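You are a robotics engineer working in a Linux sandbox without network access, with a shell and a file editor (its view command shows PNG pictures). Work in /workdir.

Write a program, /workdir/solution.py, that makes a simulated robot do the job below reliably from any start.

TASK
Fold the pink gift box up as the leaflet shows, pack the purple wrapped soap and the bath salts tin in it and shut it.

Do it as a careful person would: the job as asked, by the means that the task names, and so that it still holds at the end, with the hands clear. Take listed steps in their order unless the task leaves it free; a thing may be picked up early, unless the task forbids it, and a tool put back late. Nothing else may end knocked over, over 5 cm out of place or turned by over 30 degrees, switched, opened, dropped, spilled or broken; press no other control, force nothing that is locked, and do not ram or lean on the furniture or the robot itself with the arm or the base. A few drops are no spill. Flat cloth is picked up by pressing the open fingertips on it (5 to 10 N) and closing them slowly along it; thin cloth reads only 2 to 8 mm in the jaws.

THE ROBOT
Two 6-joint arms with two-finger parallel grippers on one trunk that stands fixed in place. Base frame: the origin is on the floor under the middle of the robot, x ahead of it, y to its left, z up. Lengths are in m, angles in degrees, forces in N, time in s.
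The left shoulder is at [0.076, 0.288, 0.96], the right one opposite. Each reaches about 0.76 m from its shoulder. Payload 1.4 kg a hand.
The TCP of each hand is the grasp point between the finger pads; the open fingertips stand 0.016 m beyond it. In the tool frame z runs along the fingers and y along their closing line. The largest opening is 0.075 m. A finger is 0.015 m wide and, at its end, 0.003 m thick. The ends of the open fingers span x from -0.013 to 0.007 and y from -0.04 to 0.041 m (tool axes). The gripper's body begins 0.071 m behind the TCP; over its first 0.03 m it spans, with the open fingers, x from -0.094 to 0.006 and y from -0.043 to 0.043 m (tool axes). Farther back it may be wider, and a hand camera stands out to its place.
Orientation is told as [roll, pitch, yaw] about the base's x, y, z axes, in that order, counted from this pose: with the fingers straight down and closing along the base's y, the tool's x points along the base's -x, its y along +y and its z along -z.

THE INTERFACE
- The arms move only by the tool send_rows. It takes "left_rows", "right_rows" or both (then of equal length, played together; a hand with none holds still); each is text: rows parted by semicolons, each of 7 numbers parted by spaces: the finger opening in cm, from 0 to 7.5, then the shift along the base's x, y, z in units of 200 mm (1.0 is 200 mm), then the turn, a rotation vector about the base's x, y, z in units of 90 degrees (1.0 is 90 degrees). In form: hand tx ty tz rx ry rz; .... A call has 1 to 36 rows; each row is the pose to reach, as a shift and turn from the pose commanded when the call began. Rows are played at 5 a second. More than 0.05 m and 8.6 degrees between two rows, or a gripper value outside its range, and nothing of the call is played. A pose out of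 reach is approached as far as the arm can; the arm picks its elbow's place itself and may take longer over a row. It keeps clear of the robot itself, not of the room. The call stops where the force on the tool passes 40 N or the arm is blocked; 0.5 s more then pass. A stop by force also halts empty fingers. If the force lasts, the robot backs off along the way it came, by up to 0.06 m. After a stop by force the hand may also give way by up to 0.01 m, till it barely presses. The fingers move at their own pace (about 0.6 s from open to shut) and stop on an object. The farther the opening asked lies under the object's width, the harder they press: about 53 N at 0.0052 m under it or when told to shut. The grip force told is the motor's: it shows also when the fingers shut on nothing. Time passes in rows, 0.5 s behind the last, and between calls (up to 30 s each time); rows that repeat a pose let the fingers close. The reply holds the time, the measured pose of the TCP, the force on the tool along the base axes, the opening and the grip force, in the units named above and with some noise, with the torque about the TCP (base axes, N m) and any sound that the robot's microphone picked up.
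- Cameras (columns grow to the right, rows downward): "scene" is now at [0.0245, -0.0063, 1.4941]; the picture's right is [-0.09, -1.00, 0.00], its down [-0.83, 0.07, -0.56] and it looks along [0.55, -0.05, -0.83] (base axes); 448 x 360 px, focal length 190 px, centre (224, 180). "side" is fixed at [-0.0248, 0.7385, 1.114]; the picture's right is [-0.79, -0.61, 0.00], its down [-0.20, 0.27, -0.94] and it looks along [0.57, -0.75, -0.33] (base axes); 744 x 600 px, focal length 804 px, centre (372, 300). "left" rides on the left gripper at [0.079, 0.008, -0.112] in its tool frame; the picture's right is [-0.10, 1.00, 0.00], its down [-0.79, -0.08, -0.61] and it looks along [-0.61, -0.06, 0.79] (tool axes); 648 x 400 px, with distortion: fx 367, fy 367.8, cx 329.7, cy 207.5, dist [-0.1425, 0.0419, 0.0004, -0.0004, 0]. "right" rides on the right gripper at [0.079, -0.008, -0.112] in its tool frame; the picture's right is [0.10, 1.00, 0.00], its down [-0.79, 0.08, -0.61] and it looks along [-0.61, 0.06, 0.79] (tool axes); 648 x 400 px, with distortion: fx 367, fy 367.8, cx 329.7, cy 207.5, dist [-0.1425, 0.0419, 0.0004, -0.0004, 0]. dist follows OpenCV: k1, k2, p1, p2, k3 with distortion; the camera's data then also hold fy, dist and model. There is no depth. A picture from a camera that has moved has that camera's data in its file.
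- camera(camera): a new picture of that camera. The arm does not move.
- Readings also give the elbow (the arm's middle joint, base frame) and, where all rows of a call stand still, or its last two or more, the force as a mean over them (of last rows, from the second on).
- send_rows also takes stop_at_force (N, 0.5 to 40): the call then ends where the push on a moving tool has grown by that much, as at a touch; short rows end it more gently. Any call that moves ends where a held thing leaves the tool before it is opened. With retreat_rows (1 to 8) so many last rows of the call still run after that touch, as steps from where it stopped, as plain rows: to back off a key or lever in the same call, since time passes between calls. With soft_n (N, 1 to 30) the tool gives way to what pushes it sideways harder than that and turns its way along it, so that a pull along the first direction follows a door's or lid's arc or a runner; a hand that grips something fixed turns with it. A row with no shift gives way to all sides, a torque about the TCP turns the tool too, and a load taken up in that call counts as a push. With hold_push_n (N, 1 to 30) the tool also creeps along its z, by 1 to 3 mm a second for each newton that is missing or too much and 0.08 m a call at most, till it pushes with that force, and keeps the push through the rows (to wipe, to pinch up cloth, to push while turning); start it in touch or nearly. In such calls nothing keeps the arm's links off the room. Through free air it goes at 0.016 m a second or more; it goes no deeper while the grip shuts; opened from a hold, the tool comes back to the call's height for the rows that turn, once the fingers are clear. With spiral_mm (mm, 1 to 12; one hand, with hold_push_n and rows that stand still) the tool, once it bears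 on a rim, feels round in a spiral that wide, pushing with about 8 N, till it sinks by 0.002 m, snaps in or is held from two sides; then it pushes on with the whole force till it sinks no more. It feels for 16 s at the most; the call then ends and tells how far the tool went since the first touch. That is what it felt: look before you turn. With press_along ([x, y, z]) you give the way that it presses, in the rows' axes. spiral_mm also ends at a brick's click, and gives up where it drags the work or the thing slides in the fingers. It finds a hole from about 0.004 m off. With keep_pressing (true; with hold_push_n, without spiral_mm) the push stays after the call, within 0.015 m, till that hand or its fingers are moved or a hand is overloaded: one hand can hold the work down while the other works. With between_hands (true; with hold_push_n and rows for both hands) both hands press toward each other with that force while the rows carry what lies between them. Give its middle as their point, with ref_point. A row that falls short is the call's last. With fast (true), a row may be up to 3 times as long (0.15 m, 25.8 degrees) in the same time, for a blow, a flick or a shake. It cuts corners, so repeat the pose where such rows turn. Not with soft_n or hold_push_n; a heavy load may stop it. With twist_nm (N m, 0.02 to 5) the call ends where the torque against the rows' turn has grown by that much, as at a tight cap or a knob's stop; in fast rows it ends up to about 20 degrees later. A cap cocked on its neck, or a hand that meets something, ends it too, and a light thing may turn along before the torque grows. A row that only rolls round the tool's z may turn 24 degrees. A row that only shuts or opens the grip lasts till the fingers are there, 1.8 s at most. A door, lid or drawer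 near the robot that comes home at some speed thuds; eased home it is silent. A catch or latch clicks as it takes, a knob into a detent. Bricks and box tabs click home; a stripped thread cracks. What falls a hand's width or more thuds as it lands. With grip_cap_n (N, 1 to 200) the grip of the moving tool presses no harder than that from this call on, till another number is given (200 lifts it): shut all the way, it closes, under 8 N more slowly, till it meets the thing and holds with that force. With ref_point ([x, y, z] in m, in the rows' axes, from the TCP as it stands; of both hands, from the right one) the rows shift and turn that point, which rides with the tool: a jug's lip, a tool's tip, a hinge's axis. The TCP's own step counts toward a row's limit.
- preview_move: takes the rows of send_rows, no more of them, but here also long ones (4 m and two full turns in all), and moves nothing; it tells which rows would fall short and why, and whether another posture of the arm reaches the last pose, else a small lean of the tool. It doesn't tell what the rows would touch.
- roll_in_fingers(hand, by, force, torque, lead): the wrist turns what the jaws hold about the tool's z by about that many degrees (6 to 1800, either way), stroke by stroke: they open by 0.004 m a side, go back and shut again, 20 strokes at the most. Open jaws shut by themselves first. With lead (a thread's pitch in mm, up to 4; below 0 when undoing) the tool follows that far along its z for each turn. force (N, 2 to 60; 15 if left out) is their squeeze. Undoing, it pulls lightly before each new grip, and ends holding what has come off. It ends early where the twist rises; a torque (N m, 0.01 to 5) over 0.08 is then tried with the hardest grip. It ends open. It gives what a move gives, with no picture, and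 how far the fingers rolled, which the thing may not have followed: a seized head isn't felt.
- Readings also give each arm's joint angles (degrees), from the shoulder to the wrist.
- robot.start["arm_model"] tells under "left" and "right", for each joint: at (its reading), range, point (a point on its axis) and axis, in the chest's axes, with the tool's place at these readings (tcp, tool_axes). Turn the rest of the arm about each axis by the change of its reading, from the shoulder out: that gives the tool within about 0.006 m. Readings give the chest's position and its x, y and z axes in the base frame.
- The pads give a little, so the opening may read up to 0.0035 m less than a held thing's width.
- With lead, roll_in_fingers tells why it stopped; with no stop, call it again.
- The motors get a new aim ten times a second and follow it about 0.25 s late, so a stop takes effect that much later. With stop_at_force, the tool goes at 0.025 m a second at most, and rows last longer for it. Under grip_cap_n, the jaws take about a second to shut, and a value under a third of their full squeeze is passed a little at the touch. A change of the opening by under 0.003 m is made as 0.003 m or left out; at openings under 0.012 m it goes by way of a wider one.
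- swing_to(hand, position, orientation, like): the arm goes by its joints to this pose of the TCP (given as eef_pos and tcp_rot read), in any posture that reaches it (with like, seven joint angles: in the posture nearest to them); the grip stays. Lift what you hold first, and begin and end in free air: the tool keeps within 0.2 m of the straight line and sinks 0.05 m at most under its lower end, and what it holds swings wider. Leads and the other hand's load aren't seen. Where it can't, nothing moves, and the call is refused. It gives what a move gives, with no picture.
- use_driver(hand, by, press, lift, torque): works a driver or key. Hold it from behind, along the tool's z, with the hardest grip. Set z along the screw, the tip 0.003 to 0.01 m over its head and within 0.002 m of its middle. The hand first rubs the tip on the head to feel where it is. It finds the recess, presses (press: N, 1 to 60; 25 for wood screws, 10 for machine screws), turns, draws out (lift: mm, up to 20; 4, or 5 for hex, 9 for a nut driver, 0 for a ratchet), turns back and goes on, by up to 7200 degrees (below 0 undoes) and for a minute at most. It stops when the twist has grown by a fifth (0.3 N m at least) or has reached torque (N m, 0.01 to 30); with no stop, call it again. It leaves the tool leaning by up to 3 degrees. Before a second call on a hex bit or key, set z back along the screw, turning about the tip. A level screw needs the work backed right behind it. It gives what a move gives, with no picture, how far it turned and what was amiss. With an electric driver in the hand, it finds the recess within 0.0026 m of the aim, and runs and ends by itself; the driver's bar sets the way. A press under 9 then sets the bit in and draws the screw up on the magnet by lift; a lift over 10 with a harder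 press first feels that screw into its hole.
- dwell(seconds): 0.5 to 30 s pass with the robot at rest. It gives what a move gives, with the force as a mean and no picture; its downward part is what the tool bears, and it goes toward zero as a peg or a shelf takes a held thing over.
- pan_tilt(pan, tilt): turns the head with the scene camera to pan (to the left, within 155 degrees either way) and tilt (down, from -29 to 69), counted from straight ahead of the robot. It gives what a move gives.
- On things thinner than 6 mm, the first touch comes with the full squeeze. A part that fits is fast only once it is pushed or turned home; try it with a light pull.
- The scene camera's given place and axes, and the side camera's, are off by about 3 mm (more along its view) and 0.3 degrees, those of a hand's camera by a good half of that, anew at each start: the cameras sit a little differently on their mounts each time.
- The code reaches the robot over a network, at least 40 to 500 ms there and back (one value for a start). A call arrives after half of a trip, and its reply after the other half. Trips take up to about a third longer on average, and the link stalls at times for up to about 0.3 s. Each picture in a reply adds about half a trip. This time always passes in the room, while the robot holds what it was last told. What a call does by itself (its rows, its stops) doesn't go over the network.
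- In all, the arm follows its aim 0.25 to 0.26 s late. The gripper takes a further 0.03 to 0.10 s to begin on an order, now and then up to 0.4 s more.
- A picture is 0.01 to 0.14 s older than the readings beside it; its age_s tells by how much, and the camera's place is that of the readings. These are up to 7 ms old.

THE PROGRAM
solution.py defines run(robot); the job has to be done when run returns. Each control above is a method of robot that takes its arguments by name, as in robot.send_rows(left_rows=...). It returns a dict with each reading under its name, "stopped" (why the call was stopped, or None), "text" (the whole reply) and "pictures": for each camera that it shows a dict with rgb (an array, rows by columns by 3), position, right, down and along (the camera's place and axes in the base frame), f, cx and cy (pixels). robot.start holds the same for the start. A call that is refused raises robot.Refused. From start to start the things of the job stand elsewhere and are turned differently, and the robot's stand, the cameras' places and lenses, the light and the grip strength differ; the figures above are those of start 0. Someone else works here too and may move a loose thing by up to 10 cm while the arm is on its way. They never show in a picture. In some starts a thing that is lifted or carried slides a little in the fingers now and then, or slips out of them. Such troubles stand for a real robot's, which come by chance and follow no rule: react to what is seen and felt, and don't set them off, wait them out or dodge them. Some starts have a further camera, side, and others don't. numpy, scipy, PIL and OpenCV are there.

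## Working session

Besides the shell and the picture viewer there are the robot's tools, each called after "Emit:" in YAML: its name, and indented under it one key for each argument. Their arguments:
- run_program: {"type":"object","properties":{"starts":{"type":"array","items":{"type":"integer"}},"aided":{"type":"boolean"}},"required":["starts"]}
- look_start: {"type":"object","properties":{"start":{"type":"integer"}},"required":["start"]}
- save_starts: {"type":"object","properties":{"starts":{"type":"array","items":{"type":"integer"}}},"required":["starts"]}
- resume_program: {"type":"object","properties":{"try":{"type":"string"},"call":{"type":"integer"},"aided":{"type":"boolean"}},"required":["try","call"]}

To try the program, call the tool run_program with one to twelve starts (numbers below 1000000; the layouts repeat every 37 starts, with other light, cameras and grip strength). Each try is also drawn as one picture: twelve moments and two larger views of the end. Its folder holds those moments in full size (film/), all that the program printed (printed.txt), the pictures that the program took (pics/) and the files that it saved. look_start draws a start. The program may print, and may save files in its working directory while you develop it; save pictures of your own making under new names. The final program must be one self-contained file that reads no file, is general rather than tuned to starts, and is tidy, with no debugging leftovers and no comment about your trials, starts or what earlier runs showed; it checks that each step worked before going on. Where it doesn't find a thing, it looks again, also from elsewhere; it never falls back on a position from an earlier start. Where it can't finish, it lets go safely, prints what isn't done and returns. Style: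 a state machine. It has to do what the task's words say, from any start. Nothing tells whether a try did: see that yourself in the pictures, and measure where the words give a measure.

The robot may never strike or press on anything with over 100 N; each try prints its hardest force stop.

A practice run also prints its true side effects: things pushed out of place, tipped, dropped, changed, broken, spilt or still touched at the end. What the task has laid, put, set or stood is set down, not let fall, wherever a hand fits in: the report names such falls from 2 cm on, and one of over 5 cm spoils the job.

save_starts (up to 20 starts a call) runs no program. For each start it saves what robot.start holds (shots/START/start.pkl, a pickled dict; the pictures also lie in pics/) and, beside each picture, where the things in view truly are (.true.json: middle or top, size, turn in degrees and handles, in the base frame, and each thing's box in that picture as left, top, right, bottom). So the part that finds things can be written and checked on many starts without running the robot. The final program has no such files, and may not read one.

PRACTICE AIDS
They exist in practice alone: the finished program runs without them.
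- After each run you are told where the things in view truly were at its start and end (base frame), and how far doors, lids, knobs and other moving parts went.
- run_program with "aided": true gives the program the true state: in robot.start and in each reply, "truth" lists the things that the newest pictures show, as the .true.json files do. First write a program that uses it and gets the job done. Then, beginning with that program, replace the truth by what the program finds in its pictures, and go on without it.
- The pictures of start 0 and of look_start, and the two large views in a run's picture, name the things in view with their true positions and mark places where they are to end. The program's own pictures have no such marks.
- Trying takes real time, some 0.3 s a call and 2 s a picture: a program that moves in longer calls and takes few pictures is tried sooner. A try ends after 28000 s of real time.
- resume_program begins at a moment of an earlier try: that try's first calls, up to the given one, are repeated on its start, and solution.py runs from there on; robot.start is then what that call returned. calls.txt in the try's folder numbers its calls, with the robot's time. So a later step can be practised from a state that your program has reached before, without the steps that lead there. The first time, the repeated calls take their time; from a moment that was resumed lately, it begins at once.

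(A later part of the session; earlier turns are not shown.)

```bash
cd /workdir; wc -l src/*.py; cat src/10_geometry.py src/15_arm.py src/20_card.py
```

```text
   133 src/10_geometry.py
   128 src/15_arm.py
   152 src/20_card.py
   191 src/30_vision.py
    89 src/35_room.py
   212 src/40_motion.py
   219 src/50_planner.py
   264 src/60_bench.py
   450 src/70_skills.py
   185 src/75_pack.py
   149 src/80_job.py
   136 src/90_dev.py
  2308 total
"""Folds the pink gift box as its leaflet shows, packs the soap and the tin in it and shuts it.

The box is tracked as a tree of hinged panels that is fitted to the hand cameras' pictures. The same
pictures calibrate the arms. A state machine works on the first goal of the leaflet that the tracked
box does not meet, and looks again after every step.

Base-frame lengths are in m. Places on the card are in mm, and hinge angles are in degrees.
"""
import collections
import contextlib
import copy
import functools
import itertools
import re
from types import SimpleNamespace

import cv2
import numpy as np
from scipy.optimize import least_squares
from scipy.sparse import coo_matrix
from scipy.sparse.csgraph import dijkstra
from scipy.spatial import cKDTree
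from scipy.spatial.transform import Rotation

HANDS = ('left', 'right')
OTHER = {'left': 'right', 'right': 'left'}
EX, EY, EZ = np.eye(3)
NONE = np.zeros(3)
DOWN = np.diag([-1.0, 1.0, -1.0])
TABLE = 0.72
MM = 0.001


class Setback(Exception):
    """A step cannot go on as planned."""


# ---------------------------------------------------------------- geometry

def unit(v):
    return np.asarray(v, float) / np.linalg.norm(v)


def turn(vector):
    return cv2.Rodrigues(np.asarray(vector, float))[0]


def rotvec(R):
    return Rotation.from_matrix(R).as_rotvec()


def frame(R=np.eye(3), p=NONE):
    T = np.eye(4)
    T[:3, :3], T[:3, 3] = R, p
    return T


def shift(p):
    return frame(p=p)


def inv(T):
    return frame(T[:3, :3].T, -T[:3, :3].T @ T[:3, 3])


def apply(T, points):
    """Points carried by one pose, or by each of many."""
    points = np.asarray(points, float)
    if T.ndim == 2:
        return points @ T[:3, :3].T + T[:3, 3]
    return points @ np.swapaxes(T[:, :3, :3], 1, 2) + T[:, None, :3, 3]


def about(point, vector):
    R = turn(vector)
    return frame(R, point - R @ point)


def gap(A, B):
    """Shift and turn that take the pose B to A."""
    return np.r_[A[:3, 3] - B[:3, 3], rotvec(A[:3, :3] @ B[:3, :3].T)]


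def square(axes):
    u, _, vt = np.linalg.svd(np.array(axes, float).T)
    return u @ vt


def from_rpy(angles):
    return Rotation.from_euler('xyz', angles, degrees=True).as_matrix() @ DOWN


def to_rpy(R):
    return Rotation.from_matrix(R @ DOWN).as_euler('xyz', degrees=True)


def lying(x, y, yaw, z=TABLE + 1.5 * MM):
    return frame(turn(EZ * np.radians(yaw)), (x, y, z))


def heading(T):
    return np.degrees(np.arctan2(T[1, 0], T[0, 0]))


def wrapped(degrees):
    return (degrees + 180) % 360 - 180


def way(degrees):
    """A direction in a plane, as a complex number."""
    return np.exp(1j * np.radians(degrees))


def choices(**values):
    return [SimpleNamespace(**dict(zip(values, v))) for v in itertools.product(*values.values())]


class Block:
    """A cuboid obstacle."""

    def __init__(self, pose, low, high):
        low, high = np.array(low, float), np.array(high, float)
        self.pose, self.half = pose @ shift((low + high) / 2), (high - low) / 2
        self.into = inv(self.pose)

    def distance(self, points):
        d = np.abs(apply(self.into, points)) - self.half
        return np.linalg.norm(np.maximum(d, 0), axis=-1) + np.minimum(d.max(-1), 0)

    def corners(self):
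        return apply(self.pose, np.array(list(itertools.product((-1, 1), repeat=3))) * self.half)


# ---------------------------------------------------------------- the arms' shape

TIP = np.array([0, 0, 0.016])
# Along a finger: z, least x, greatest x and thickness, in the tool frame.
FINGER = np.array([(-71, -94, 8, 29), (-65, -90, 8, 27), (-52, -60, 8, 23), (-40, -38, 8, 19), (-30, -28, 7.5, 16),
                   (-20, -20, 7, 13), (-10, -15, 6.5, 10), (0, -11, 6, 7), (8, -8, 5.5, 5), (16, -5, 5, 3)]) * MM
TRUNK = Block(np.eye(4), (-0.2, -0.15, 0.3), (0.125, 0.15, 1.5))
SHELF = Block(np.eye(4), (-0.12, -0.42, 0.79), (0.16, 0.42, 0.86))
# The joints trail their command by friction (radians), and give way to a load (N m per radian).
LAG = np.radians([0.25, 0.8, 0.5, 0.5, 0.45, 0.38])
STIFFNESS = np.array([80, 80, 80, 10, 10, 10.0])
# An arm counts as blocked if its tool stays much farther than this behind its command.
MOST_LEAD = 0.08


@functools.lru_cache(64)
def hand_parts(opening):
    """Points on the two fingers, the gripper's body, its motor and its camera, in the tool frame."""
    finger = np.array([(x, y, z) for z, x0, x1, thick in FINGER[1:]
                       for x in np.linspace(x0, x1, 2 + int((x1 - x0) / 0.022))
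                       for y in (opening / 2, min(opening / 2 + thick, 0.05))])
    body = [(x, y, z) for x in (-94, -69, -44, -19, 6) for y in (-44, -22, 0, 22, 44) for z in (-71, -92)]
    motor = [(-44 + 30 * d.real, 30 * d.imag, z) for d in way(np.arange(8) * 45) for z in (-120, -150, -175, -197)]
    camera = [(82 + x, y, -122 + z) for x, z in ((-20, 0), (20, 0), (0, 20), (0, -20)) for y in (-22, 22)]
    camera += [(x, 0, -126) for x in (0, 20, 40)]
    return finger, finger * [1, -1, 1], np.array(body) * MM, np.array(motor) * MM, np.array(camera) * MM


def hand_distance(points, opening):
    """Roughly how far points in the tool frame lie outside the hand."""
    x, y, z = points[..., 0], np.abs(points[..., 1]), points[..., 2]
    x0, x1, thick = (np.interp(z, FINGER[:, 0], column) for column in FINGER.T[1:])
    fingers = [(x0 - x) * np.interp(z, (-0.05, -0.02), (0.5, 0.9)), x - x1, opening / 2 - y,
               y - np.minimum(opening / 2 + thick, 0.05), z - 0.016, -0.075 - z]
    body = [np.abs(x + 0.044) - 0.05, y - 0.044, np.abs(z + 0.083) - 0.012]
    motor = [np.hypot(x + 0.044, y) - 0.03, np.abs(z + 0.145) - 0.052]
    camera = [np.abs(x - 0.082) - 0.02, y - 0.022, np.abs(z + 0.122) - 0.02]
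    return functools.reduce(np.minimum, [functools.reduce(np.maximum, part) for part in (fingers, body, motor, camera)])


class Chain:
    """Kinematics of one arm."""

    def __init__(self, model, chest):
        self.used = [i for i, (low, high) in enumerate(model['range']) if high > low]
        self.zero = np.radians(model['at'])[self.used]
        self.low, self.high = np.radians(model['range'])[self.used].T
        self.point = np.array(model['point'])[self.used] + chest
        self.axis = np.array([unit(model['axis'][i]) for i in self.used])
        self.tool = frame(square(model['tool_axes']), np.add(model['tcp'], chest))

    def adjusted(self, offsets, moved):
        """The chain with offsets on its joints' readings, and moved as a whole."""
        chain = copy.copy(self)
        chain.zero, chain.tool = self.zero - offsets, moved @ self.tool
        chain.point, chain.axis = apply(moved, self.point), self.axis @ moved[:3, :3].T
        return chain

    def links(self, joints):
        """For many postures, how each link has moved from where the model has it."""
        T, links = np.eye(4), []
        for point, axis, angle in zip(self.point, self.axis, (np.atleast_2d(joints) - self.zero).T[..., None, None]):
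            K, M = np.cross(np.eye(3), axis), np.tile(np.eye(4), (len(angle), 1, 1))
            M[:, :3, :3] += np.sin(angle) * K + (1 - np.cos(angle)) * (K @ K)
            M[:, :3, 3] = point - M[:, :3, :3] @ point
            T = T @ M
            links.append(T)
        return links

    def poses(self, joints):
        return self.links(joints)[-1] @ self.tool

    def yields(self, joints, force, contact):
        """For many postures, how far the joints and the TCP must be sent on to push with a point of the tool."""
        links = np.stack(self.links(joints), 1)
        axes = np.einsum('nkij,kj->nki', links[..., :3, :3], self.axis)
        points = np.einsum('nkij,kj->nki', links[..., :3, :3], self.point) + links[..., :3, 3]
        tool = links[:, -1] @ self.tool
        leads = np.cross(axes, apply(tool, [contact]) - points) @ force / STIFFNESS
        return leads, np.linalg.norm(np.einsum('nk,nki->ni', leads, np.cross(axes, tool[:, None, :3, 3] - points)), axis=1)

    def wrist(self):
        return self.point[5] + self.axis[5] * ((self.point[4] - self.point[5]) @ self.axis[5])

    def solve(self, poses):
        """Joint angles for many poses, and how far (m) each is out of reach."""
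        def signed(a, b, axis):
            return np.arctan2(np.sum(np.cross(a, b) * axis, -1), np.sum(a * b, -1))

        sign, (_, side0, _, _, fifth0, sixth0) = np.sign(self.axis[0, 2]), self.axis
        up = self.axis[0] * sign
        out0 = np.cross(side0, up)
        p = (np.r_[self.point[1:4], [self.wrist()]] - self.point[0]) @ (out0 + 1j * up)
        M = np.asarray(poses) @ inv(self.tool)
        R = M[:, :3, :3]
        wrist, sixth = R @ self.wrist() + M[:, :3, 3] - self.point[0], R @ sixth0
        pan = np.arctan2(wrist @ side0, wrist @ out0)[:, None]
        out, side = np.cos(pan) * out0 + np.sin(pan) * side0, np.cos(pan) * side0 - np.sin(pan) * out0
        fifth = np.cross(side, sixth) * np.sign(np.cross(side0, sixth0) @ fifth0)
        fifth /= np.linalg.norm(fifth, axis=1)[:, None] + 1e-12
        pitch = (np.sum(fifth * out, 1) + 1j * fifth @ up) / (fifth0 @ (out0 + 1j * up))
        span = np.sum(wrist * out, 1) + 1j * wrist @ up - (p[3] - p[2]) * pitch - p[0]
        a, b, c = abs(p[1] - p[0]), abs(p[2] - p[1]), abs(span)
        elbow = span / c * a * np.exp(1j * np.arccos(np.clip((a * a + c * c - b * b) / (2 * a * c), -1, 1)))
        upper, fore = elbow / (p[1] - p[0]), (span - elbow) / (p[2] - p[1])
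        joints = self.zero + np.c_[pan * sign, -np.angle(upper), -np.angle(fore / upper), -np.angle(pitch / fore),
                                   signed(np.cross(fifth, side), sixth, fifth)
                                   - signed(np.cross(fifth0, side0), sixth0, fifth0), signed(fifth, R @ fifth0, sixth)]
        middle = (self.low + self.high) / 2
        return (joints - middle + np.pi) % (2 * np.pi) - np.pi + middle, np.maximum(c - a - b, 0)

    def ease(self, poses):
        """Joint angles for many poses, and how far they are from their limits: 1 is ample, below 0 is too near."""
        joints, short = self.solve(poses)
        low = np.degrees(joints - self.low) - [0, 0, 20, 0, 15, 0]
        high = np.degrees(self.high - joints) - [0, 0, 15, 0, 15, 0]
        return joints, np.minimum(low, high).min(1) / 10 - 100 * short

    def body(self, joints, opening):
        """Points of the hand, then centres of spheres along the wrist and the forearm; with their radii."""
        links, hand, wrist = self.links(joints), np.vstack(hand_parts(opening)), self.wrist()
        out = unit(self.point[4] - wrist)
        points = np.concatenate([apply(links[5] @ self.tool, hand),
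                                 apply(links[3], [wrist + out * 0.035, wrist + out * 0.06]),
                                 apply(links[2], np.linspace(self.point[2], self.point[3], 6))], 1)
        return points, np.r_[np.zeros(len(hand)), 0.033, 0.033, [0.038] * 5, 0.045]


# ---------------------------------------------------------------- the card

def mirrored(points):
    return [(-x, y) for x, y in reversed(points)]


def both_halves(points):
    return points + mirrored(points)


def layout():
    """Per panel: parent, a point of its crease, the way out from there and its outline, in the flat blank.

    The origin is the middle of the base; the lid lies toward +y. The base and the back wall both turn
    on their common crease, which always rests on the table.
    """
    panels = {
        'base': (None, (0, 71.5), (0, -1), both_halves([(81.5, -71.5), (81.5, 71.5)])),
        'front wall': ('base', (0, -71.5), (0, -1), both_halves([(81.5, -122.6), (81.5, -71.5)])),
        'wall top': ('front wall', (0, -122.6), (0, -1), both_halves([(78, -129.3), (78.5, -122.6)])),
        'inner wall': ('wall top', (0, -129.3), (0, -1), both_halves([(76, -178.5), (78, -129.3)])),
        'back wall': (None, (0, 71.5), (0, 1), both_halves([(81, 71.5), (81, 122.7)])),
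        'lid': ('back wall', (0, 122.7), (0, 1), both_halves([(77.1, 122.7), (77.1, 255.6)])),
        'flap': ('lid', (0, 255.6), (0, 1), both_halves([(72, 255.6), (61, 298)]))}
    for name, sign in (('right', 1), ('left', -1)):
        own, side = list if sign > 0 else mirrored, name + ' side'
        panels[side] = ('base', (81.5 * sign, 0), (sign, 0),
                        own([(81.5, -68.2), (132.7, -68.2), (132.7, 68.2), (81.5, 68.2)]))
        panels[name + ' front ear'] = (side, (107.8 * sign, -68.2), (0, -1), own(
            [(84.3, -68.2), (84.3, -126.5), (121, -126.5), (131.3, -106.5), (131.3, -68.2)]))
        panels[name + ' back ear'] = (side, (107.8 * sign, 68.2), (0, 1), own(
            [(131.3, 68.2), (131.3, 106), (121, 126.5), (84.3, 126.5), (84.3, 68.2)]))
        panels[name + ' wing'] = ('lid', (77.1 * sign, 205), (sign, 0), own(
            [(77.1, 128.5), (86, 131), (100, 144), (120.5, 176), (120.5, 233), (77.1, 248)]))
    return panels


LAYOUT = layout()
PANELS = list(LAYOUT)
SIDES = ('left side', 'right side')
FRONT_EARS = ('left front ear', 'right front ear')
BACK_EARS = ('left back ear', 'right back ear')
FRONT = ('front wall', 'wall top', 'inner wall')
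WINGS = ('left wing', 'right wing')
HALF_CARD = 1.5


def parent(name):
    return LAYOUT[name][0]


def family(name):
    """A panel and all that hang on it."""
    return {name}.union(*(family(k) for k in PANELS if parent(k) == name))


def crease(name):
    """Frame of a crease in the flat blank: x outward, y along the crease, z up."""
    _, point, out, _ = LAYOUT[name]
    out = np.r_[out, 0.0]
    return frame(np.array([out, np.cross(EZ, out), EZ]).T, np.r_[point, 0] * MM)


def bend(degrees):
    return frame(turn(-EY * np.radians(degrees)))


CREASES = {name: crease(name) for name in PANELS}
CARRIES = np.array([[k in family(j) for j in PANELS] for k in PANELS])


def card_shape():
    """Points along the panels' rims, and the planes that bound each panel as a solid."""
    rim = SimpleNamespace(point=[], out=[], panel=[], length=[])
    planes, is_cut = np.zeros((len(PANELS), 8, 4)), np.zeros((len(PANELS), 8), bool)
    for k, name in enumerate(PANELS):
        corners = np.c_[LAYOUT[name][3], np.zeros(len(LAYOUT[name][3]))] * MM
        creases = [inv(CREASES[j]) for j in PANELS if j == name or parent(j) == name]
        planes[k], planes[k, 1] = (0, 0, 1, HALF_CARD * MM), (0, 0, -1, HALF_CARD * MM)
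        for i, (a, b) in enumerate(zip(corners, np.roll(corners, -1, 0))):
            length, out = np.linalg.norm(b - a), np.cross(unit(b - a), EZ)
            planes[k, 2 + i] = np.r_[out, out @ a]
            is_cut[k, 2 + i] = all(np.abs(apply(C, [a, b])[:, 0]).max() > 0.1 * MM for C in creases)
            count = max(1, round(length / 0.007))
            for t in (np.arange(count) + 0.5) / count:
                for values, value in zip(vars(rim).values(), (a + (b - a) * t, out, k, length / count)):
                    values.append(value)
    return SimpleNamespace(**{k: np.array(v) for k, v in vars(rim).items()}), planes, is_cut


RIM, PLANES, IS_CUT = card_shape()


class Box:
    """Where the card lies on the table, and the angles of its hinges."""

    def __init__(self, place, angle=None):
        self.place, self.angle = place, angle or dict.fromkeys(PANELS, 0.0)

    def at(self, place):
        return Box(place, self.angle)

    def bent(self, angles):
        return Box(self.place, {**self.angle, **angles})

    def frames(self):
        """Per panel, the pose that takes the flat blank's points to where they are."""
        frames = {None: self.place}
        for name, C in CREASES.items():
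            frames[name] = frames[parent(name)] @ C @ bend(self.angle[name]) @ inv(C)
        return frames

    def stack(self):
        return np.array([self.frames[name] for name in PANELS])

    def rim(self):
        T = self.stack[RIM.panel]
        return np.einsum('nij,nj->ni', T[:, :3, :3], RIM.point) + T[:, :3, 3]

    def hinge(self, name):
        return self.frames[parent(name)] @ CREASES[name]

    def point(self, x, y, z, name=None):
        return apply(self.frames[name], np.array([x, y, z]) * MM)

    def behind(self, name, x, y, off=0):
        """Middle of the shut fingertips when they stand off mm from a panel's outer face."""
        return self.point(x, y, -4.5 - off, name)

    def block(self, name):
        outline = np.array(LAYOUT[name][3])
        return Block(self.frames[name], np.r_[outline.min(0), -HALF_CARD] * MM, np.r_[outline.max(0), HALF_CARD] * MM)

    def cast(self, eye, rays):
        """Per ray: the inverse of its length to the card (0 for a miss), and whether it meets a pink face."""
        normals = np.einsum('kij,kpj->kpi', self.stack[:, :3, :3], PLANES[..., :3])
        height = PLANES[..., 3] + np.einsum('kpi,ki->kp', normals, self.stack[:, :3, 3] - eye)
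        slopes = (normals / (height + 1e-9)[..., None]).astype(np.float32)
        rays = np.ascontiguousarray(rays.T, np.float32)
        near, pink = np.zeros(rays.shape[1], np.float32), np.zeros(rays.shape[1], bool)
        for slope, facing, cut in zip(slopes, height < 0, IS_CUT):
            s = slope @ rays
            enter = s[facing].min(0, initial=1e3)
            hit = (enter > s[~facing].max(0, initial=0)) & (enter > near)
            near[hit] = enter[hit]
            pink[hit] = s[facing & cut][:, hit].min(0, initial=2e3) > enter[hit]
        return near, pink
```

```bash
cd /workdir; cat src/40_motion.py src/50_planner.py
```

```text
# ---------------------------------------------------------------- moving the arms

HOME = {hand: frame(DOWN, (0.30, y, 0.95)) for hand, y in zip(HANDS, (0.42, -0.42))}

# A point of a move: the tool's pose, the opening (m) and the force (N) to push with. None keeps what was.
Key = collections.namedtuple('Key', 'pose opening push', defaults=(None, None, None))


def camera_pose(picture):
    return frame(square([picture['right'], picture['down'], picture['along']]), picture['position'])


def backed(pose, distance):
    return pose @ shift(-EZ * distance)


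def raised(pose, height):
    return shift(EZ * height) @ pose


def tip_gap(A, B):
    return gap(A @ shift(TIP), B @ shift(TIP))


def steps_in(change, step, turn_step):
    return max(np.linalg.norm(change[:3]) / step, np.degrees(np.linalg.norm(change[3:])) / turn_step)


def between(a, b, t):
    """The key that lies at t on the fingertips' straight way from a to b."""
    d = tip_gap(b.pose, a.pose) * t
    return Key(shift(d[:3]) @ about(apply(a.pose, TIP), d[3:]) @ a.pose, b.opening, a.push + (b.push - a.push) * t)


class Arm:
    """One arm: its calibration, and what it has been told."""

    def __init__(self, rig, hand):
        start = rig.reading
        self.rig, self.hand = rig, hand
        self.nominal = self.chain = Chain(start['arm_model'][hand], np.array(start['chest position']))
        self.calibrated = None
        self.mount = self.lens = inv(self.read()) @ camera_pose(start['pictures'][hand])
        self.sight = View(start['pictures'][hand], self.mount)
        self.hide(self.sight, 0.04, np.eye(4))
        # In the tool frame: the point that pushes, and the corners of what the hand carries.
        self.contact, self.load = TIP, None
        self.stop()

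    def stop(self):
        """Takes the place where the arm is for the one that it was sent to."""
        self.commanded, self.goal, self.opening = self.read(), self.joints(), min(self.width(), 0.075)
        self.push, self.lag, self.adrift = NONE, np.zeros(6), True

    def read(self):
        return frame(from_rpy(self.rig.reading[self.hand + '_tcp_rot']), self.rig.reading[self.hand + '_eef_pos'])

    def width(self):
        return max(self.rig.reading[self.hand + '_grip_width'], 0)

    def grip(self):
        return self.rig.reading[self.hand + '_grip_force']

    def joints(self):
        return self.nominal.solve([self.read()])[0][0]

    def pose(self):
        return self.chain.poses(self.joints())[0]

    def aim(self):
        return self.chain.poses(self.goal)[0]

    def miss(self):
        """From where the point of contact is to where it should be."""
        return apply(self.aim(), self.contact) - apply(self.pose(), self.contact)

    def go(self, *keys, **options):
        self.rig.move({self: keys}, **options)

    def swing(self, pose):
        """Goes to a pose in free air, after which the robot's command is known exactly."""
        joints = self.chain.solve([pose])[0][0]
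        target = self.nominal.poses(joints)[0]
        self.rig.call('swing_to', hand=self.hand, position=target[:3, 3].tolist(),
                      orientation=to_rpy(target[:3, :3]).tolist(), like=np.insert(np.degrees(joints), 2, 0).tolist())
        self.commanded, self.goal, self.lag, self.adrift = target, joints, np.zeros(6), False

    def settle(self, tries=2, within=0.0008):
        """Leans each joint against its friction till the tool is at its aim."""
        for _ in range(tries):
            if np.linalg.norm(self.miss()) < within:
                break
            joints = self.joints()
            error, lead = self.goal - joints, self.nominal.solve([self.commanded])[0][0] - joints
            size = np.where(error * lead > 0, np.clip(np.abs(lead), 0.6 * LAG, 2 * LAG), 0.8 * LAG)
            self.lag = np.where(np.abs(error) > np.radians(0.04), np.sign(error) * size, 0.5 * lead)
            self.go(Key())

    def lead(self, joints, key):
        """By how much the joints must be sent on to push as a key says, or as hard as the robot lets them."""
        (lead,), (far,) = self.chain.yields(joints, key.push, self.contact)
        return lead * min(1, MOST_LEAD / far)

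    def commands(self, keys):
        """What to tell the robot so that the tool passes these keys and pushes as they say."""
        path, short = self.chain.solve([key.pose for key in keys])
        beyond = np.abs(np.clip(path, self.chain.low, self.chain.high) - path)
        if short.max() > 0.015 or beyond.max() > 0.2 or np.abs(np.diff(np.r_[[self.goal], path], axis=0)).max() > 0.7:
            raise Setback(f'the {self.hand} arm cannot follow')
        leads = []
        for joints, key in zip(path, keys):
            change = joints - self.goal
            self.lag = np.where(np.abs(change) > 1e-4, np.clip(self.lag + 3 * change, -LAG, LAG), self.lag)
            self.goal, self.opening, self.push = joints, key.opening, key.push
            leads.append(self.lag + (self.lead(joints, key) if key.push.any() else 0))
        poses = self.nominal.poses(np.clip(path + leads, self.chain.low + 0.03, self.chain.high - 0.03))
        return [Key(pose, key.opening, NONE) for pose, key in zip(poses, keys)]

    def hide(self, view, opening, tool):
        for part in hand_parts(round(opening, 3))[:3]:
            view.hide(apply(tool, part))

    def hide_whole(self, view):
        joints = self.joints()
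        for part in hand_parts(round(self.width(), 3)):
            view.hide(apply(self.pose(), part), 8)
        places = [apply(T[0], p) for T, p in zip(self.chain.links(joints), self.chain.point)]
        ball = np.r_[np.eye(3), -np.eye(3)] * 0.05
        for a, b in zip(places[1:], places[2:]):
            view.hide(np.r_[a + ball, b + ball], 2)

    def picture(self):
        picture = self.rig.call('camera', camera=self.hand)['pictures'][self.hand]
        joints = self.nominal.solve([camera_pose(picture) @ inv(self.mount)])[0][0]
        tool = self.chain.poses(joints)[0]
        view = View(picture, tool @ self.lens)
        view.joints = joints
        self.hide(view, self.width(), tool)
        self.rig.arms[OTHER[self.hand]].hide_whole(view)
        return view


class Rig:
    """The robot, with its newest readings and what it has heard."""

    def __init__(self, robot):
        self.robot, self.reading, self.heard = robot, robot.start, ''
        self.arms = {hand: Arm(self, hand) for hand in HANDS}

    def call(self, name, **arguments):
        try:
            reply = getattr(self.robot, name)(**arguments)
        except self.robot.Refused as refusal:
            raise Setback(f'{name} was refused: {refusal}') from None
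        if 'left_eef_pos' in reply:
            self.reading = reply
        self.heard += ' '.join(re.findall('heard:.*', reply['text']))
        return reply

    def wait(self, seconds):
        self.call('dwell', seconds=seconds)

    def picture(self):
        picture = self.call('camera', camera='scene')['pictures']['scene']
        view = View(picture, camera_pose(picture))
        for arm in self.arms.values():
            arm.hide_whole(view)
        return view

    def move(self, keys, step=0.03, turn_step=6.0, hold=0, carrying=False, **options):
        """Takes one or both arms through their keys, in rows of at most step (m) and turn_step (degrees)."""
        now = {arm: Key(arm.aim(), arm.opening, arm.push) for arm in keys}
        paths = {arm: [] for arm in keys}
        for stage in zip(*keys.values()):
            stage = [key if isinstance(key, Key) else Key(key) for key in stage]
            then = {arm: Key(*(old if new is None else new for old, new in zip(now[arm], key)))
                    for arm, key in zip(keys, stage)}
            count = int(max(max(steps_in(tip_gap(then[arm].pose, now[arm].pose), step, turn_step),
                                np.linalg.norm(then[arm].push - now[arm].push) / 3) for arm in keys)) + 1
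            for arm in keys:
                paths[arm] += [between(now[arm], then[arm], (i + 1) / count) for i in range(count)]
            now = then
        try:
            self.play({arm: arm.commands(path + path[-1:] * hold) for arm, path in paths.items()}, carrying, options)
        except Setback:
            for arm in keys:
                arm.stop()
            raise

    def play(self, commands, carrying, options):
        queue = collections.deque(zip(*commands.values()))
        while queue:
            rows, last = [], [Key(arm.commanded, None, NONE) for arm in commands]
            while queue and len(rows) < 36:
                if max(steps_in(gap(b.pose, a.pose), 0.049, 8.5) for a, b in zip(last, queue[0])) > 1:
                    queue.appendleft([between(a, b, 0.5) for a, b in zip(last, queue[0])])
                else:
                    last = queue.popleft()
                    rows.append(last)
            text = {}
            for arm, column in zip(commands, zip(*rows)):
                numbers = [(key.opening * 100, *gap(key.pose, arm.commanded) / np.repeat([0.2, np.pi / 2], 3)) for key in column]
                text[arm.hand + '_rows'] = '; '.join(' '.join(f'{x:.5f}' for x in row) for row in numbers)
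            reply = self.call('send_rows', **text, **options)
            stopped = reply['stopped']
            for arm, key in zip(commands, last):
                arm.commanded = arm.read() if stopped else key.pose
                arm.adrift |= bool(stopped) or 'out of reach' in reply['text']
            if stopped and (carrying or 'left the tool' not in stopped):
                raise Setback(stopped.split(';')[0])
            if stopped:
                queue.extendleft(rows[max(int(re.search(r'row (\d+)', stopped)[1]) - 1, 0):][::-1])
# ---------------------------------------------------------------- planning
# "Room" is a clearance on a common scale: 1 where it is ample, 0 where none is left.

def shortfall(room):
    """What it costs to have only this much room."""
    return np.where(room > 0, np.maximum(1 - room, 0) ** 2 + 0.03 * np.maximum(2.5 - room, 0), np.inf)


def card_room(box, poses, opening, touch=(), skip=()):
    """Per pose, the room between the hand and the card. The fingertips may meet the panels in touch."""
    def need(z, touched):
        return np.where(touched, np.interp(z, (-0.06, -0.015, 0), (0.005, -0.002, -0.008)), np.interp(z, (-0.06, 0), (0.007, 0.002)))

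    keep, touched = (np.isin(RIM.panel, [PANELS.index(name) for name in names]) for names in (set(PANELS) - set(skip), touch))
    local = (box.rim[keep] - poses[:, None, :3, 3]) @ poses[:, :3, :3]
    spare = (hand_distance(local, opening) - HALF_CARD * MM - need(local[..., 2], touched[keep])).min(1)
    hand = np.vstack(hand_parts(round(opening, 3)))
    points = apply(poses, hand)
    for name in {'base', 'back wall', 'lid', 'front wall', *SIDES} - set(skip):
        spare = np.minimum(spare, (box.block(name).distance(points) - need(hand[:, 2], name in touch)).min(1))
    return spare / 0.006


class Ways:
    """The ways in which a hand might do its part, cheapest first.

    trace gives an option's tool poses, one for each of boxes. It also sets the option's cost, and its support
    if it presses on a point that must have the table under it. An option may name the hand that it is for.
    press is the force (N) with which the hand should be able to bear down.
    """

    def __init__(self, options, trace, boxes, opening, touch=(), skip=(), ignore=(), press=0):
        poses, room = np.array([trace(option) for option in options]), np.full(len(options), 9.0)
        for k, box in enumerate(boxes):
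            left = room > 0
            if box and left.any():
                room[left] = np.minimum(room[left], card_room(box, poses[left, k], opening, touch, skip))
        cost = shortfall(room) + np.array([option.cost for option in options])
        order = np.argsort(cost)[:np.isfinite(cost).sum()]
        self.options, self.poses, self.cost = [options[i] for i in order], poses[order], cost[order]
        self.opening, self.ignore, self.press = opening, ignore, press
        self.hands = np.array([getattr(option, 'hand', '') for option in self.options])
        self.support = np.reshape([getattr(option, 'support', 2 * EX) for option in self.options], (-1, 3))


class Shape:
    """An arm in one posture, as an obstacle to the other."""

    def __init__(self, arm, joints, opening):
        (points,), radii = arm.chain.body(joints, round(opening, 3))
        self.hand, self.centres, self.radii = cKDTree(points[radii == 0]), points[radii > 0], radii[radii > 0]

    def room(self, arm, joints, opening):
        points, radii = arm.chain.body(joints, round(opening, 3))
        to_arm = (np.linalg.norm(points[:, :, None] - self.centres, axis=-1) - self.radii).min(-1)
        return ((np.minimum(self.hand.query(points, distance_upper_bound=0.15)[0], to_arm) - radii).min(1) - 0.014) / 0.02


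class Planner:
    """Knows the furniture. Picks the ways to work, the places for the box and the paths through free air."""
    CORE = patch((-0.04, 0.04), (-0.03, 0.085))

    def __init__(self, rig, table, leaflet, tray):
        self.arms, self.random = rig.arms, np.random.default_rng(0)
        self.edge, self.table = table, Block(table, (0, -2, -0.06), (2, 2, 0))
        slope = leaflet @ frame(turn(EY * np.arctan2(LEAFLET.back, LEAFLET.height)))
        self.things = {'leaflet': Block(slope, (0, -LEAFLET.width / 2, -0.1),
                                        (0.2, LEAFLET.width / 2, np.hypot(LEAFLET.back, LEAFLET.height))),
                       'tray': Block(tray, (*-TRAY / 2, 0), (*TRAY / 2, 0.026))}

    def inland(self, points):
        return apply(inv(self.edge), points)[..., 0]

    def clearance(self, arm, joints, opening, touching=True, ignore=()):
        """Per posture, the room between an arm and the robot and the furniture. Touching fingers may meet the table."""
        points, radii = arm.chain.body(joints, round(opening, 3))
        fingers = np.r_[np.vstack(hand_parts(round(opening, 3)))[:, 2] > -0.045, np.zeros((radii > 0).sum(), bool)]
        from_column = np.linalg.norm(points[:, :-6, :2] - arm.chain.point[0, :2], axis=-1) - radii[:-6]
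        rooms = [(from_column - 0.1) / 0.03, (self.table.distance(points) - radii - 0.003 + fingers * touching) / 0.012]
        rooms += [(block.distance(points) - radii - 0.005) / 0.02
                  for block in (TRUNK, SHELF, *(self.things[name] for name in self.things if name not in ignore))]
        return np.min([room.min(1) for room in rooms], 0)

    def picks(self, ways, arm, moved):
        """The best of the ways for one arm, were the box moved by this much."""
        if not ways.options:
            return []
        poses = moved @ ways.poses
        joints, ease = (v.reshape(*poses.shape[:2], -1) for v in arm.chain.ease(poses.reshape(-1, 4, 4)))
        smooth = np.abs(np.diff(joints, axis=1)).max((1, 2), initial=0) < 1.8
        room = np.where(smooth & (ways.hands != OTHER[arm.hand]) & (self.inland(apply(moved, ways.support)) > 0.008), ease.min((1, 2)), -1)
        order = np.argsort(ways.cost + shortfall(room))[:min((room > 0).sum(), 24)]
        if not len(order):
            return []
        clear = self.clearance(arm, joints[order].reshape(-1, 6), ways.opening, True, ways.ignore).reshape(len(order), -1)
        cost = ways.cost[order] + shortfall(np.minimum(room[order], clear.min(1)))
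        if ways.press:
            far = arm.chain.yields(joints[order].reshape(-1, 6), -ways.press * EZ, TIP)[1].reshape(len(order), -1)
            cost += 0.8 * np.maximum(far[:, -2:].mean(1) / MOST_LEAD - 1, 0)
        return [SimpleNamespace(**{**vars(ways.options[i]), 'cost': c}, arm=arm, poses=poses[i], joints=joints[i])
                for c, i in sorted(zip(cost, order)) if np.isfinite(c)]

    def best(self, roles, moved=np.eye(4), bound=np.inf):
        """Cost and picks for a worker alone, or for a worker and a holder that keep clear of each other."""
        best = bound, None
        for hand, arm in self.arms.items():
            workers = self.picks(roles[0], arm, moved)
            if not workers or workers[0].cost >= best[0]:
                continue
            if len(roles) == 1:
                best = workers[0].cost, workers[:1]
                continue
            for holder in self.picks(roles[1], self.arms[OTHER[hand]], moved):
                rivals = [worker for worker in workers[:10] if worker.cost + holder.cost < best[0]]
                if rivals:
                    room = Shape(holder.arm, holder.joints[-1], roles[1].opening).room(
                        arm, np.concatenate([worker.joints for worker in rivals]), roles[0].opening)
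                    cost = shortfall(room.reshape(len(rivals), -1).min(1)) + [holder.cost + worker.cost for worker in rivals]
                    if cost.min() < best[0]:
                        best = cost.min(), [rivals[cost.argmin()], holder]
        return best if best[1] else (np.inf, None)

    def stations(self, box):
        """A grid of moves of the box, the cell that leaves it be, and how much room it has in each cell."""
        x, y, yaw = *box.place[:2, 3], heading(box.place)
        dx, dy = np.arange(-10, 11) * 0.03, np.arange(-14, 15) * 0.04
        dx = dx[(dx == 0) | (np.abs(self.inland(box.place[:3, 3]) + dx - 0.14) < 0.13)]
        dy = dy[(dy == 0) | (np.abs(y + dy - 0.08) < 0.28)]
        moves = np.array([[[lying(x + a, y + b, yaw + c) @ inv(box.place) for c in range(0, 360, 15)] for b in dy] for a in dx])
        here, flat = (np.abs(dx).argmin(), np.abs(dy).argmin(), 0), moves.reshape(-1, 4, 4)
        points = apply(flat, box.rim[::2])
        room = np.min([block.distance(points).min(1) for block in (SHELF, *self.things.values())], 0) / 0.02 - 0.3
        room = np.minimum(room, self.inland(apply(flat @ box.place, self.CORE)).min(1) / 0.01).reshape(moves.shape[:3])
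        return moves, here, np.where(room >= min(room[here], 0), np.maximum(room, 0.05), -1)

    def carries(self, grips, moves, here, fit):
        """Per cell, the cost of getting the box there; and a function that gives the first leg of that way."""
        cells, links, turning = np.arange(fit.size).reshape(fit.shape), [], any(o.side for o in grips.options)
        free, holds = np.flatnonzero(fit > 0), list(itertools.product(self.arms.values(), range(len(grips.options))))
        steps = [d for d in itertools.product((-1, 0, 1), repeat=3) if d > (0, 0, 0) and (turning or not d[2])]
        nearby = [np.roll(np.pad(cells, [(1, 1), (1, 1), (0, 0)], constant_values=-1), d, (0, 1, 2))[1:-1, 1:-1].ravel() for d in steps]
        for n, (arm, i) in enumerate(holds, 1):
            joints, room, moved = np.zeros((fit.size + 1, 6)), np.full(fit.size + 1, -1.0), moves.reshape(-1, 4, 4)[free]
            joints[free], room[free] = arm.chain.ease(moved @ grips.poses[i, -1])
            room[free] = np.where(self.inland(apply(moved, grips.support[i:i + 1]))[:, 0] > 0.01, room[free], -1)
            near = np.flatnonzero(room > 0.3)
            if len(near):
                room[near] = np.minimum(room[near], self.clearance(arm, joints[near], grips.opening))
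            near = np.flatnonzero(room > 0.3)
            links.append((near, near + n * fit.size, 0.06 + (grips.cost[i] + shortfall(room[near])) / 6))
            for d, others in zip(steps, nearby):
                a = near[(room[others[near]] > 0.3) & (np.abs(joints[near] - joints[others[near]]).max(1) < 0.6)]
                tight = shortfall(np.minimum(fit.flat[a], fit.flat[others[a]]))
                links.append((a + n * fit.size, others[a] + n * fit.size, 0.006 * np.linalg.norm(d) + 0.1 * tight))
        size = fit.size * (len(holds) + 1)
        starts, ends, lengths = map(np.concatenate, zip(*links or [(free[:0],) * 3]))
        cost, before = dijkstra(coo_matrix((lengths, (starts, ends)), (size, size)), False, cells[here], True)

        def first_leg(cell):
            nodes = [cell]
            while before[nodes[0]] >= 0:
                nodes.insert(0, before[nodes[0]])
            leg = list(itertools.takewhile(lambda node: node >= fit.size, nodes[1:]))
            arm, i = holds[leg[0] // fit.size - 1]
            return SimpleNamespace(**vars(grips.options[i]), arm=arm, moves=[moves.reshape(-1, 4, 4)[node % fit.size] for node in leg])

        return cost[:fit.size], first_leg

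    def station(self, box, plans, grips, bound):
        """The first leg toward a place where the plans, with the way there, cost less than bound; or None."""
        moves, here, fit = self.stations(box)
        way_there, first_leg = self.carries(grips, moves, here, fit)
        way_there = np.where(way_there > 0, way_there + 0.3 * shortfall(fit.ravel()), np.inf)
        floor, best = [sum(ways.cost.min(initial=9) for ways in roles) + 0.05 for roles in plans], None
        for cell in np.argsort(way_there):
            total = way_there[cell] + sum(floor)
            if total + 0.15 >= bound:
                break
            for roles, least in zip(plans, floor):
                if total < bound:
                    total += self.best(roles, moves.reshape(-1, 4, 4)[cell], bound - total + least)[0] - least
            if total < bound:
                bound, best = total, cell
        return None if best is None else first_leg(best)

    def free_room(self, arm, joints, opening, box):
        """Per posture, the room of an arm that should touch nothing."""
        poses, other = arm.chain.poses(joints), self.arms[OTHER[arm.hand]]
        solved, room = arm.chain.ease(poses)
        room = np.where(np.abs(solved - joints).max(1) < 0.01, room + 0.5, -1)
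        if arm.load is not None:
            load = apply(poses, (arm.load[:, None] + arm.load).reshape(-1, 3) / 2)
            room = np.minimum(room, np.min([box.block(name).distance(load).min(1) for name in PANELS], 0) / 0.008)
        return np.min([room, self.clearance(arm, joints, opening, False), card_room(box, poses, opening) / 2.5,
                       Shape(other, other.goal, other.opening).room(arm, joints, opening)], 0)

    def path(self, arm, pose, opening, box):
        """Postures along a way through free air to a pose."""
        start, (end, home) = arm.goal, arm.chain.solve([pose, HOME[arm.hand]])[0]

        def routes():
            yield ()
            for a, b in ((0.035, 0), (0.04, 0.04), (0.08, 0.08), (0.02, 0.1), (0.1, 0.02), (0.14, 0.14)):
                yield arm.chain.solve([raised(arm.aim(), a), raised(pose, b)])[0]
            for _ in range(120):
                via = start + np.sort(self.random.random(2))[:, None] * (end - start)
                via[:, :5] += (home - via)[:, :5] * self.random.uniform(0, 0.8)
                yield via + self.random.normal((0, -0.15, -0.1, 0, 0, 0), 0.15, (2, 6))

        need, best = min(1, self.free_room(arm, np.array([start, end]), opening, box).min() - 0.05), (-np.inf, None)
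        for via in routes():
            path = np.concatenate([np.linspace(a, b, int(np.abs(b - a) @ [10, 10, 10, 5, 5, 4]) + 3)[1:]
                                   for a, b in zip([start, *via], [*via, end])])
            best = max(best, (self.free_room(arm, path, opening, box).min(), path), key=lambda pair: pair[0])
            if best[0] >= need:
                break
        if best[0] < min(need - 0.4, 0):
            raise Setback(f'no clear way for the {arm.hand} arm')
        return best[1]
```

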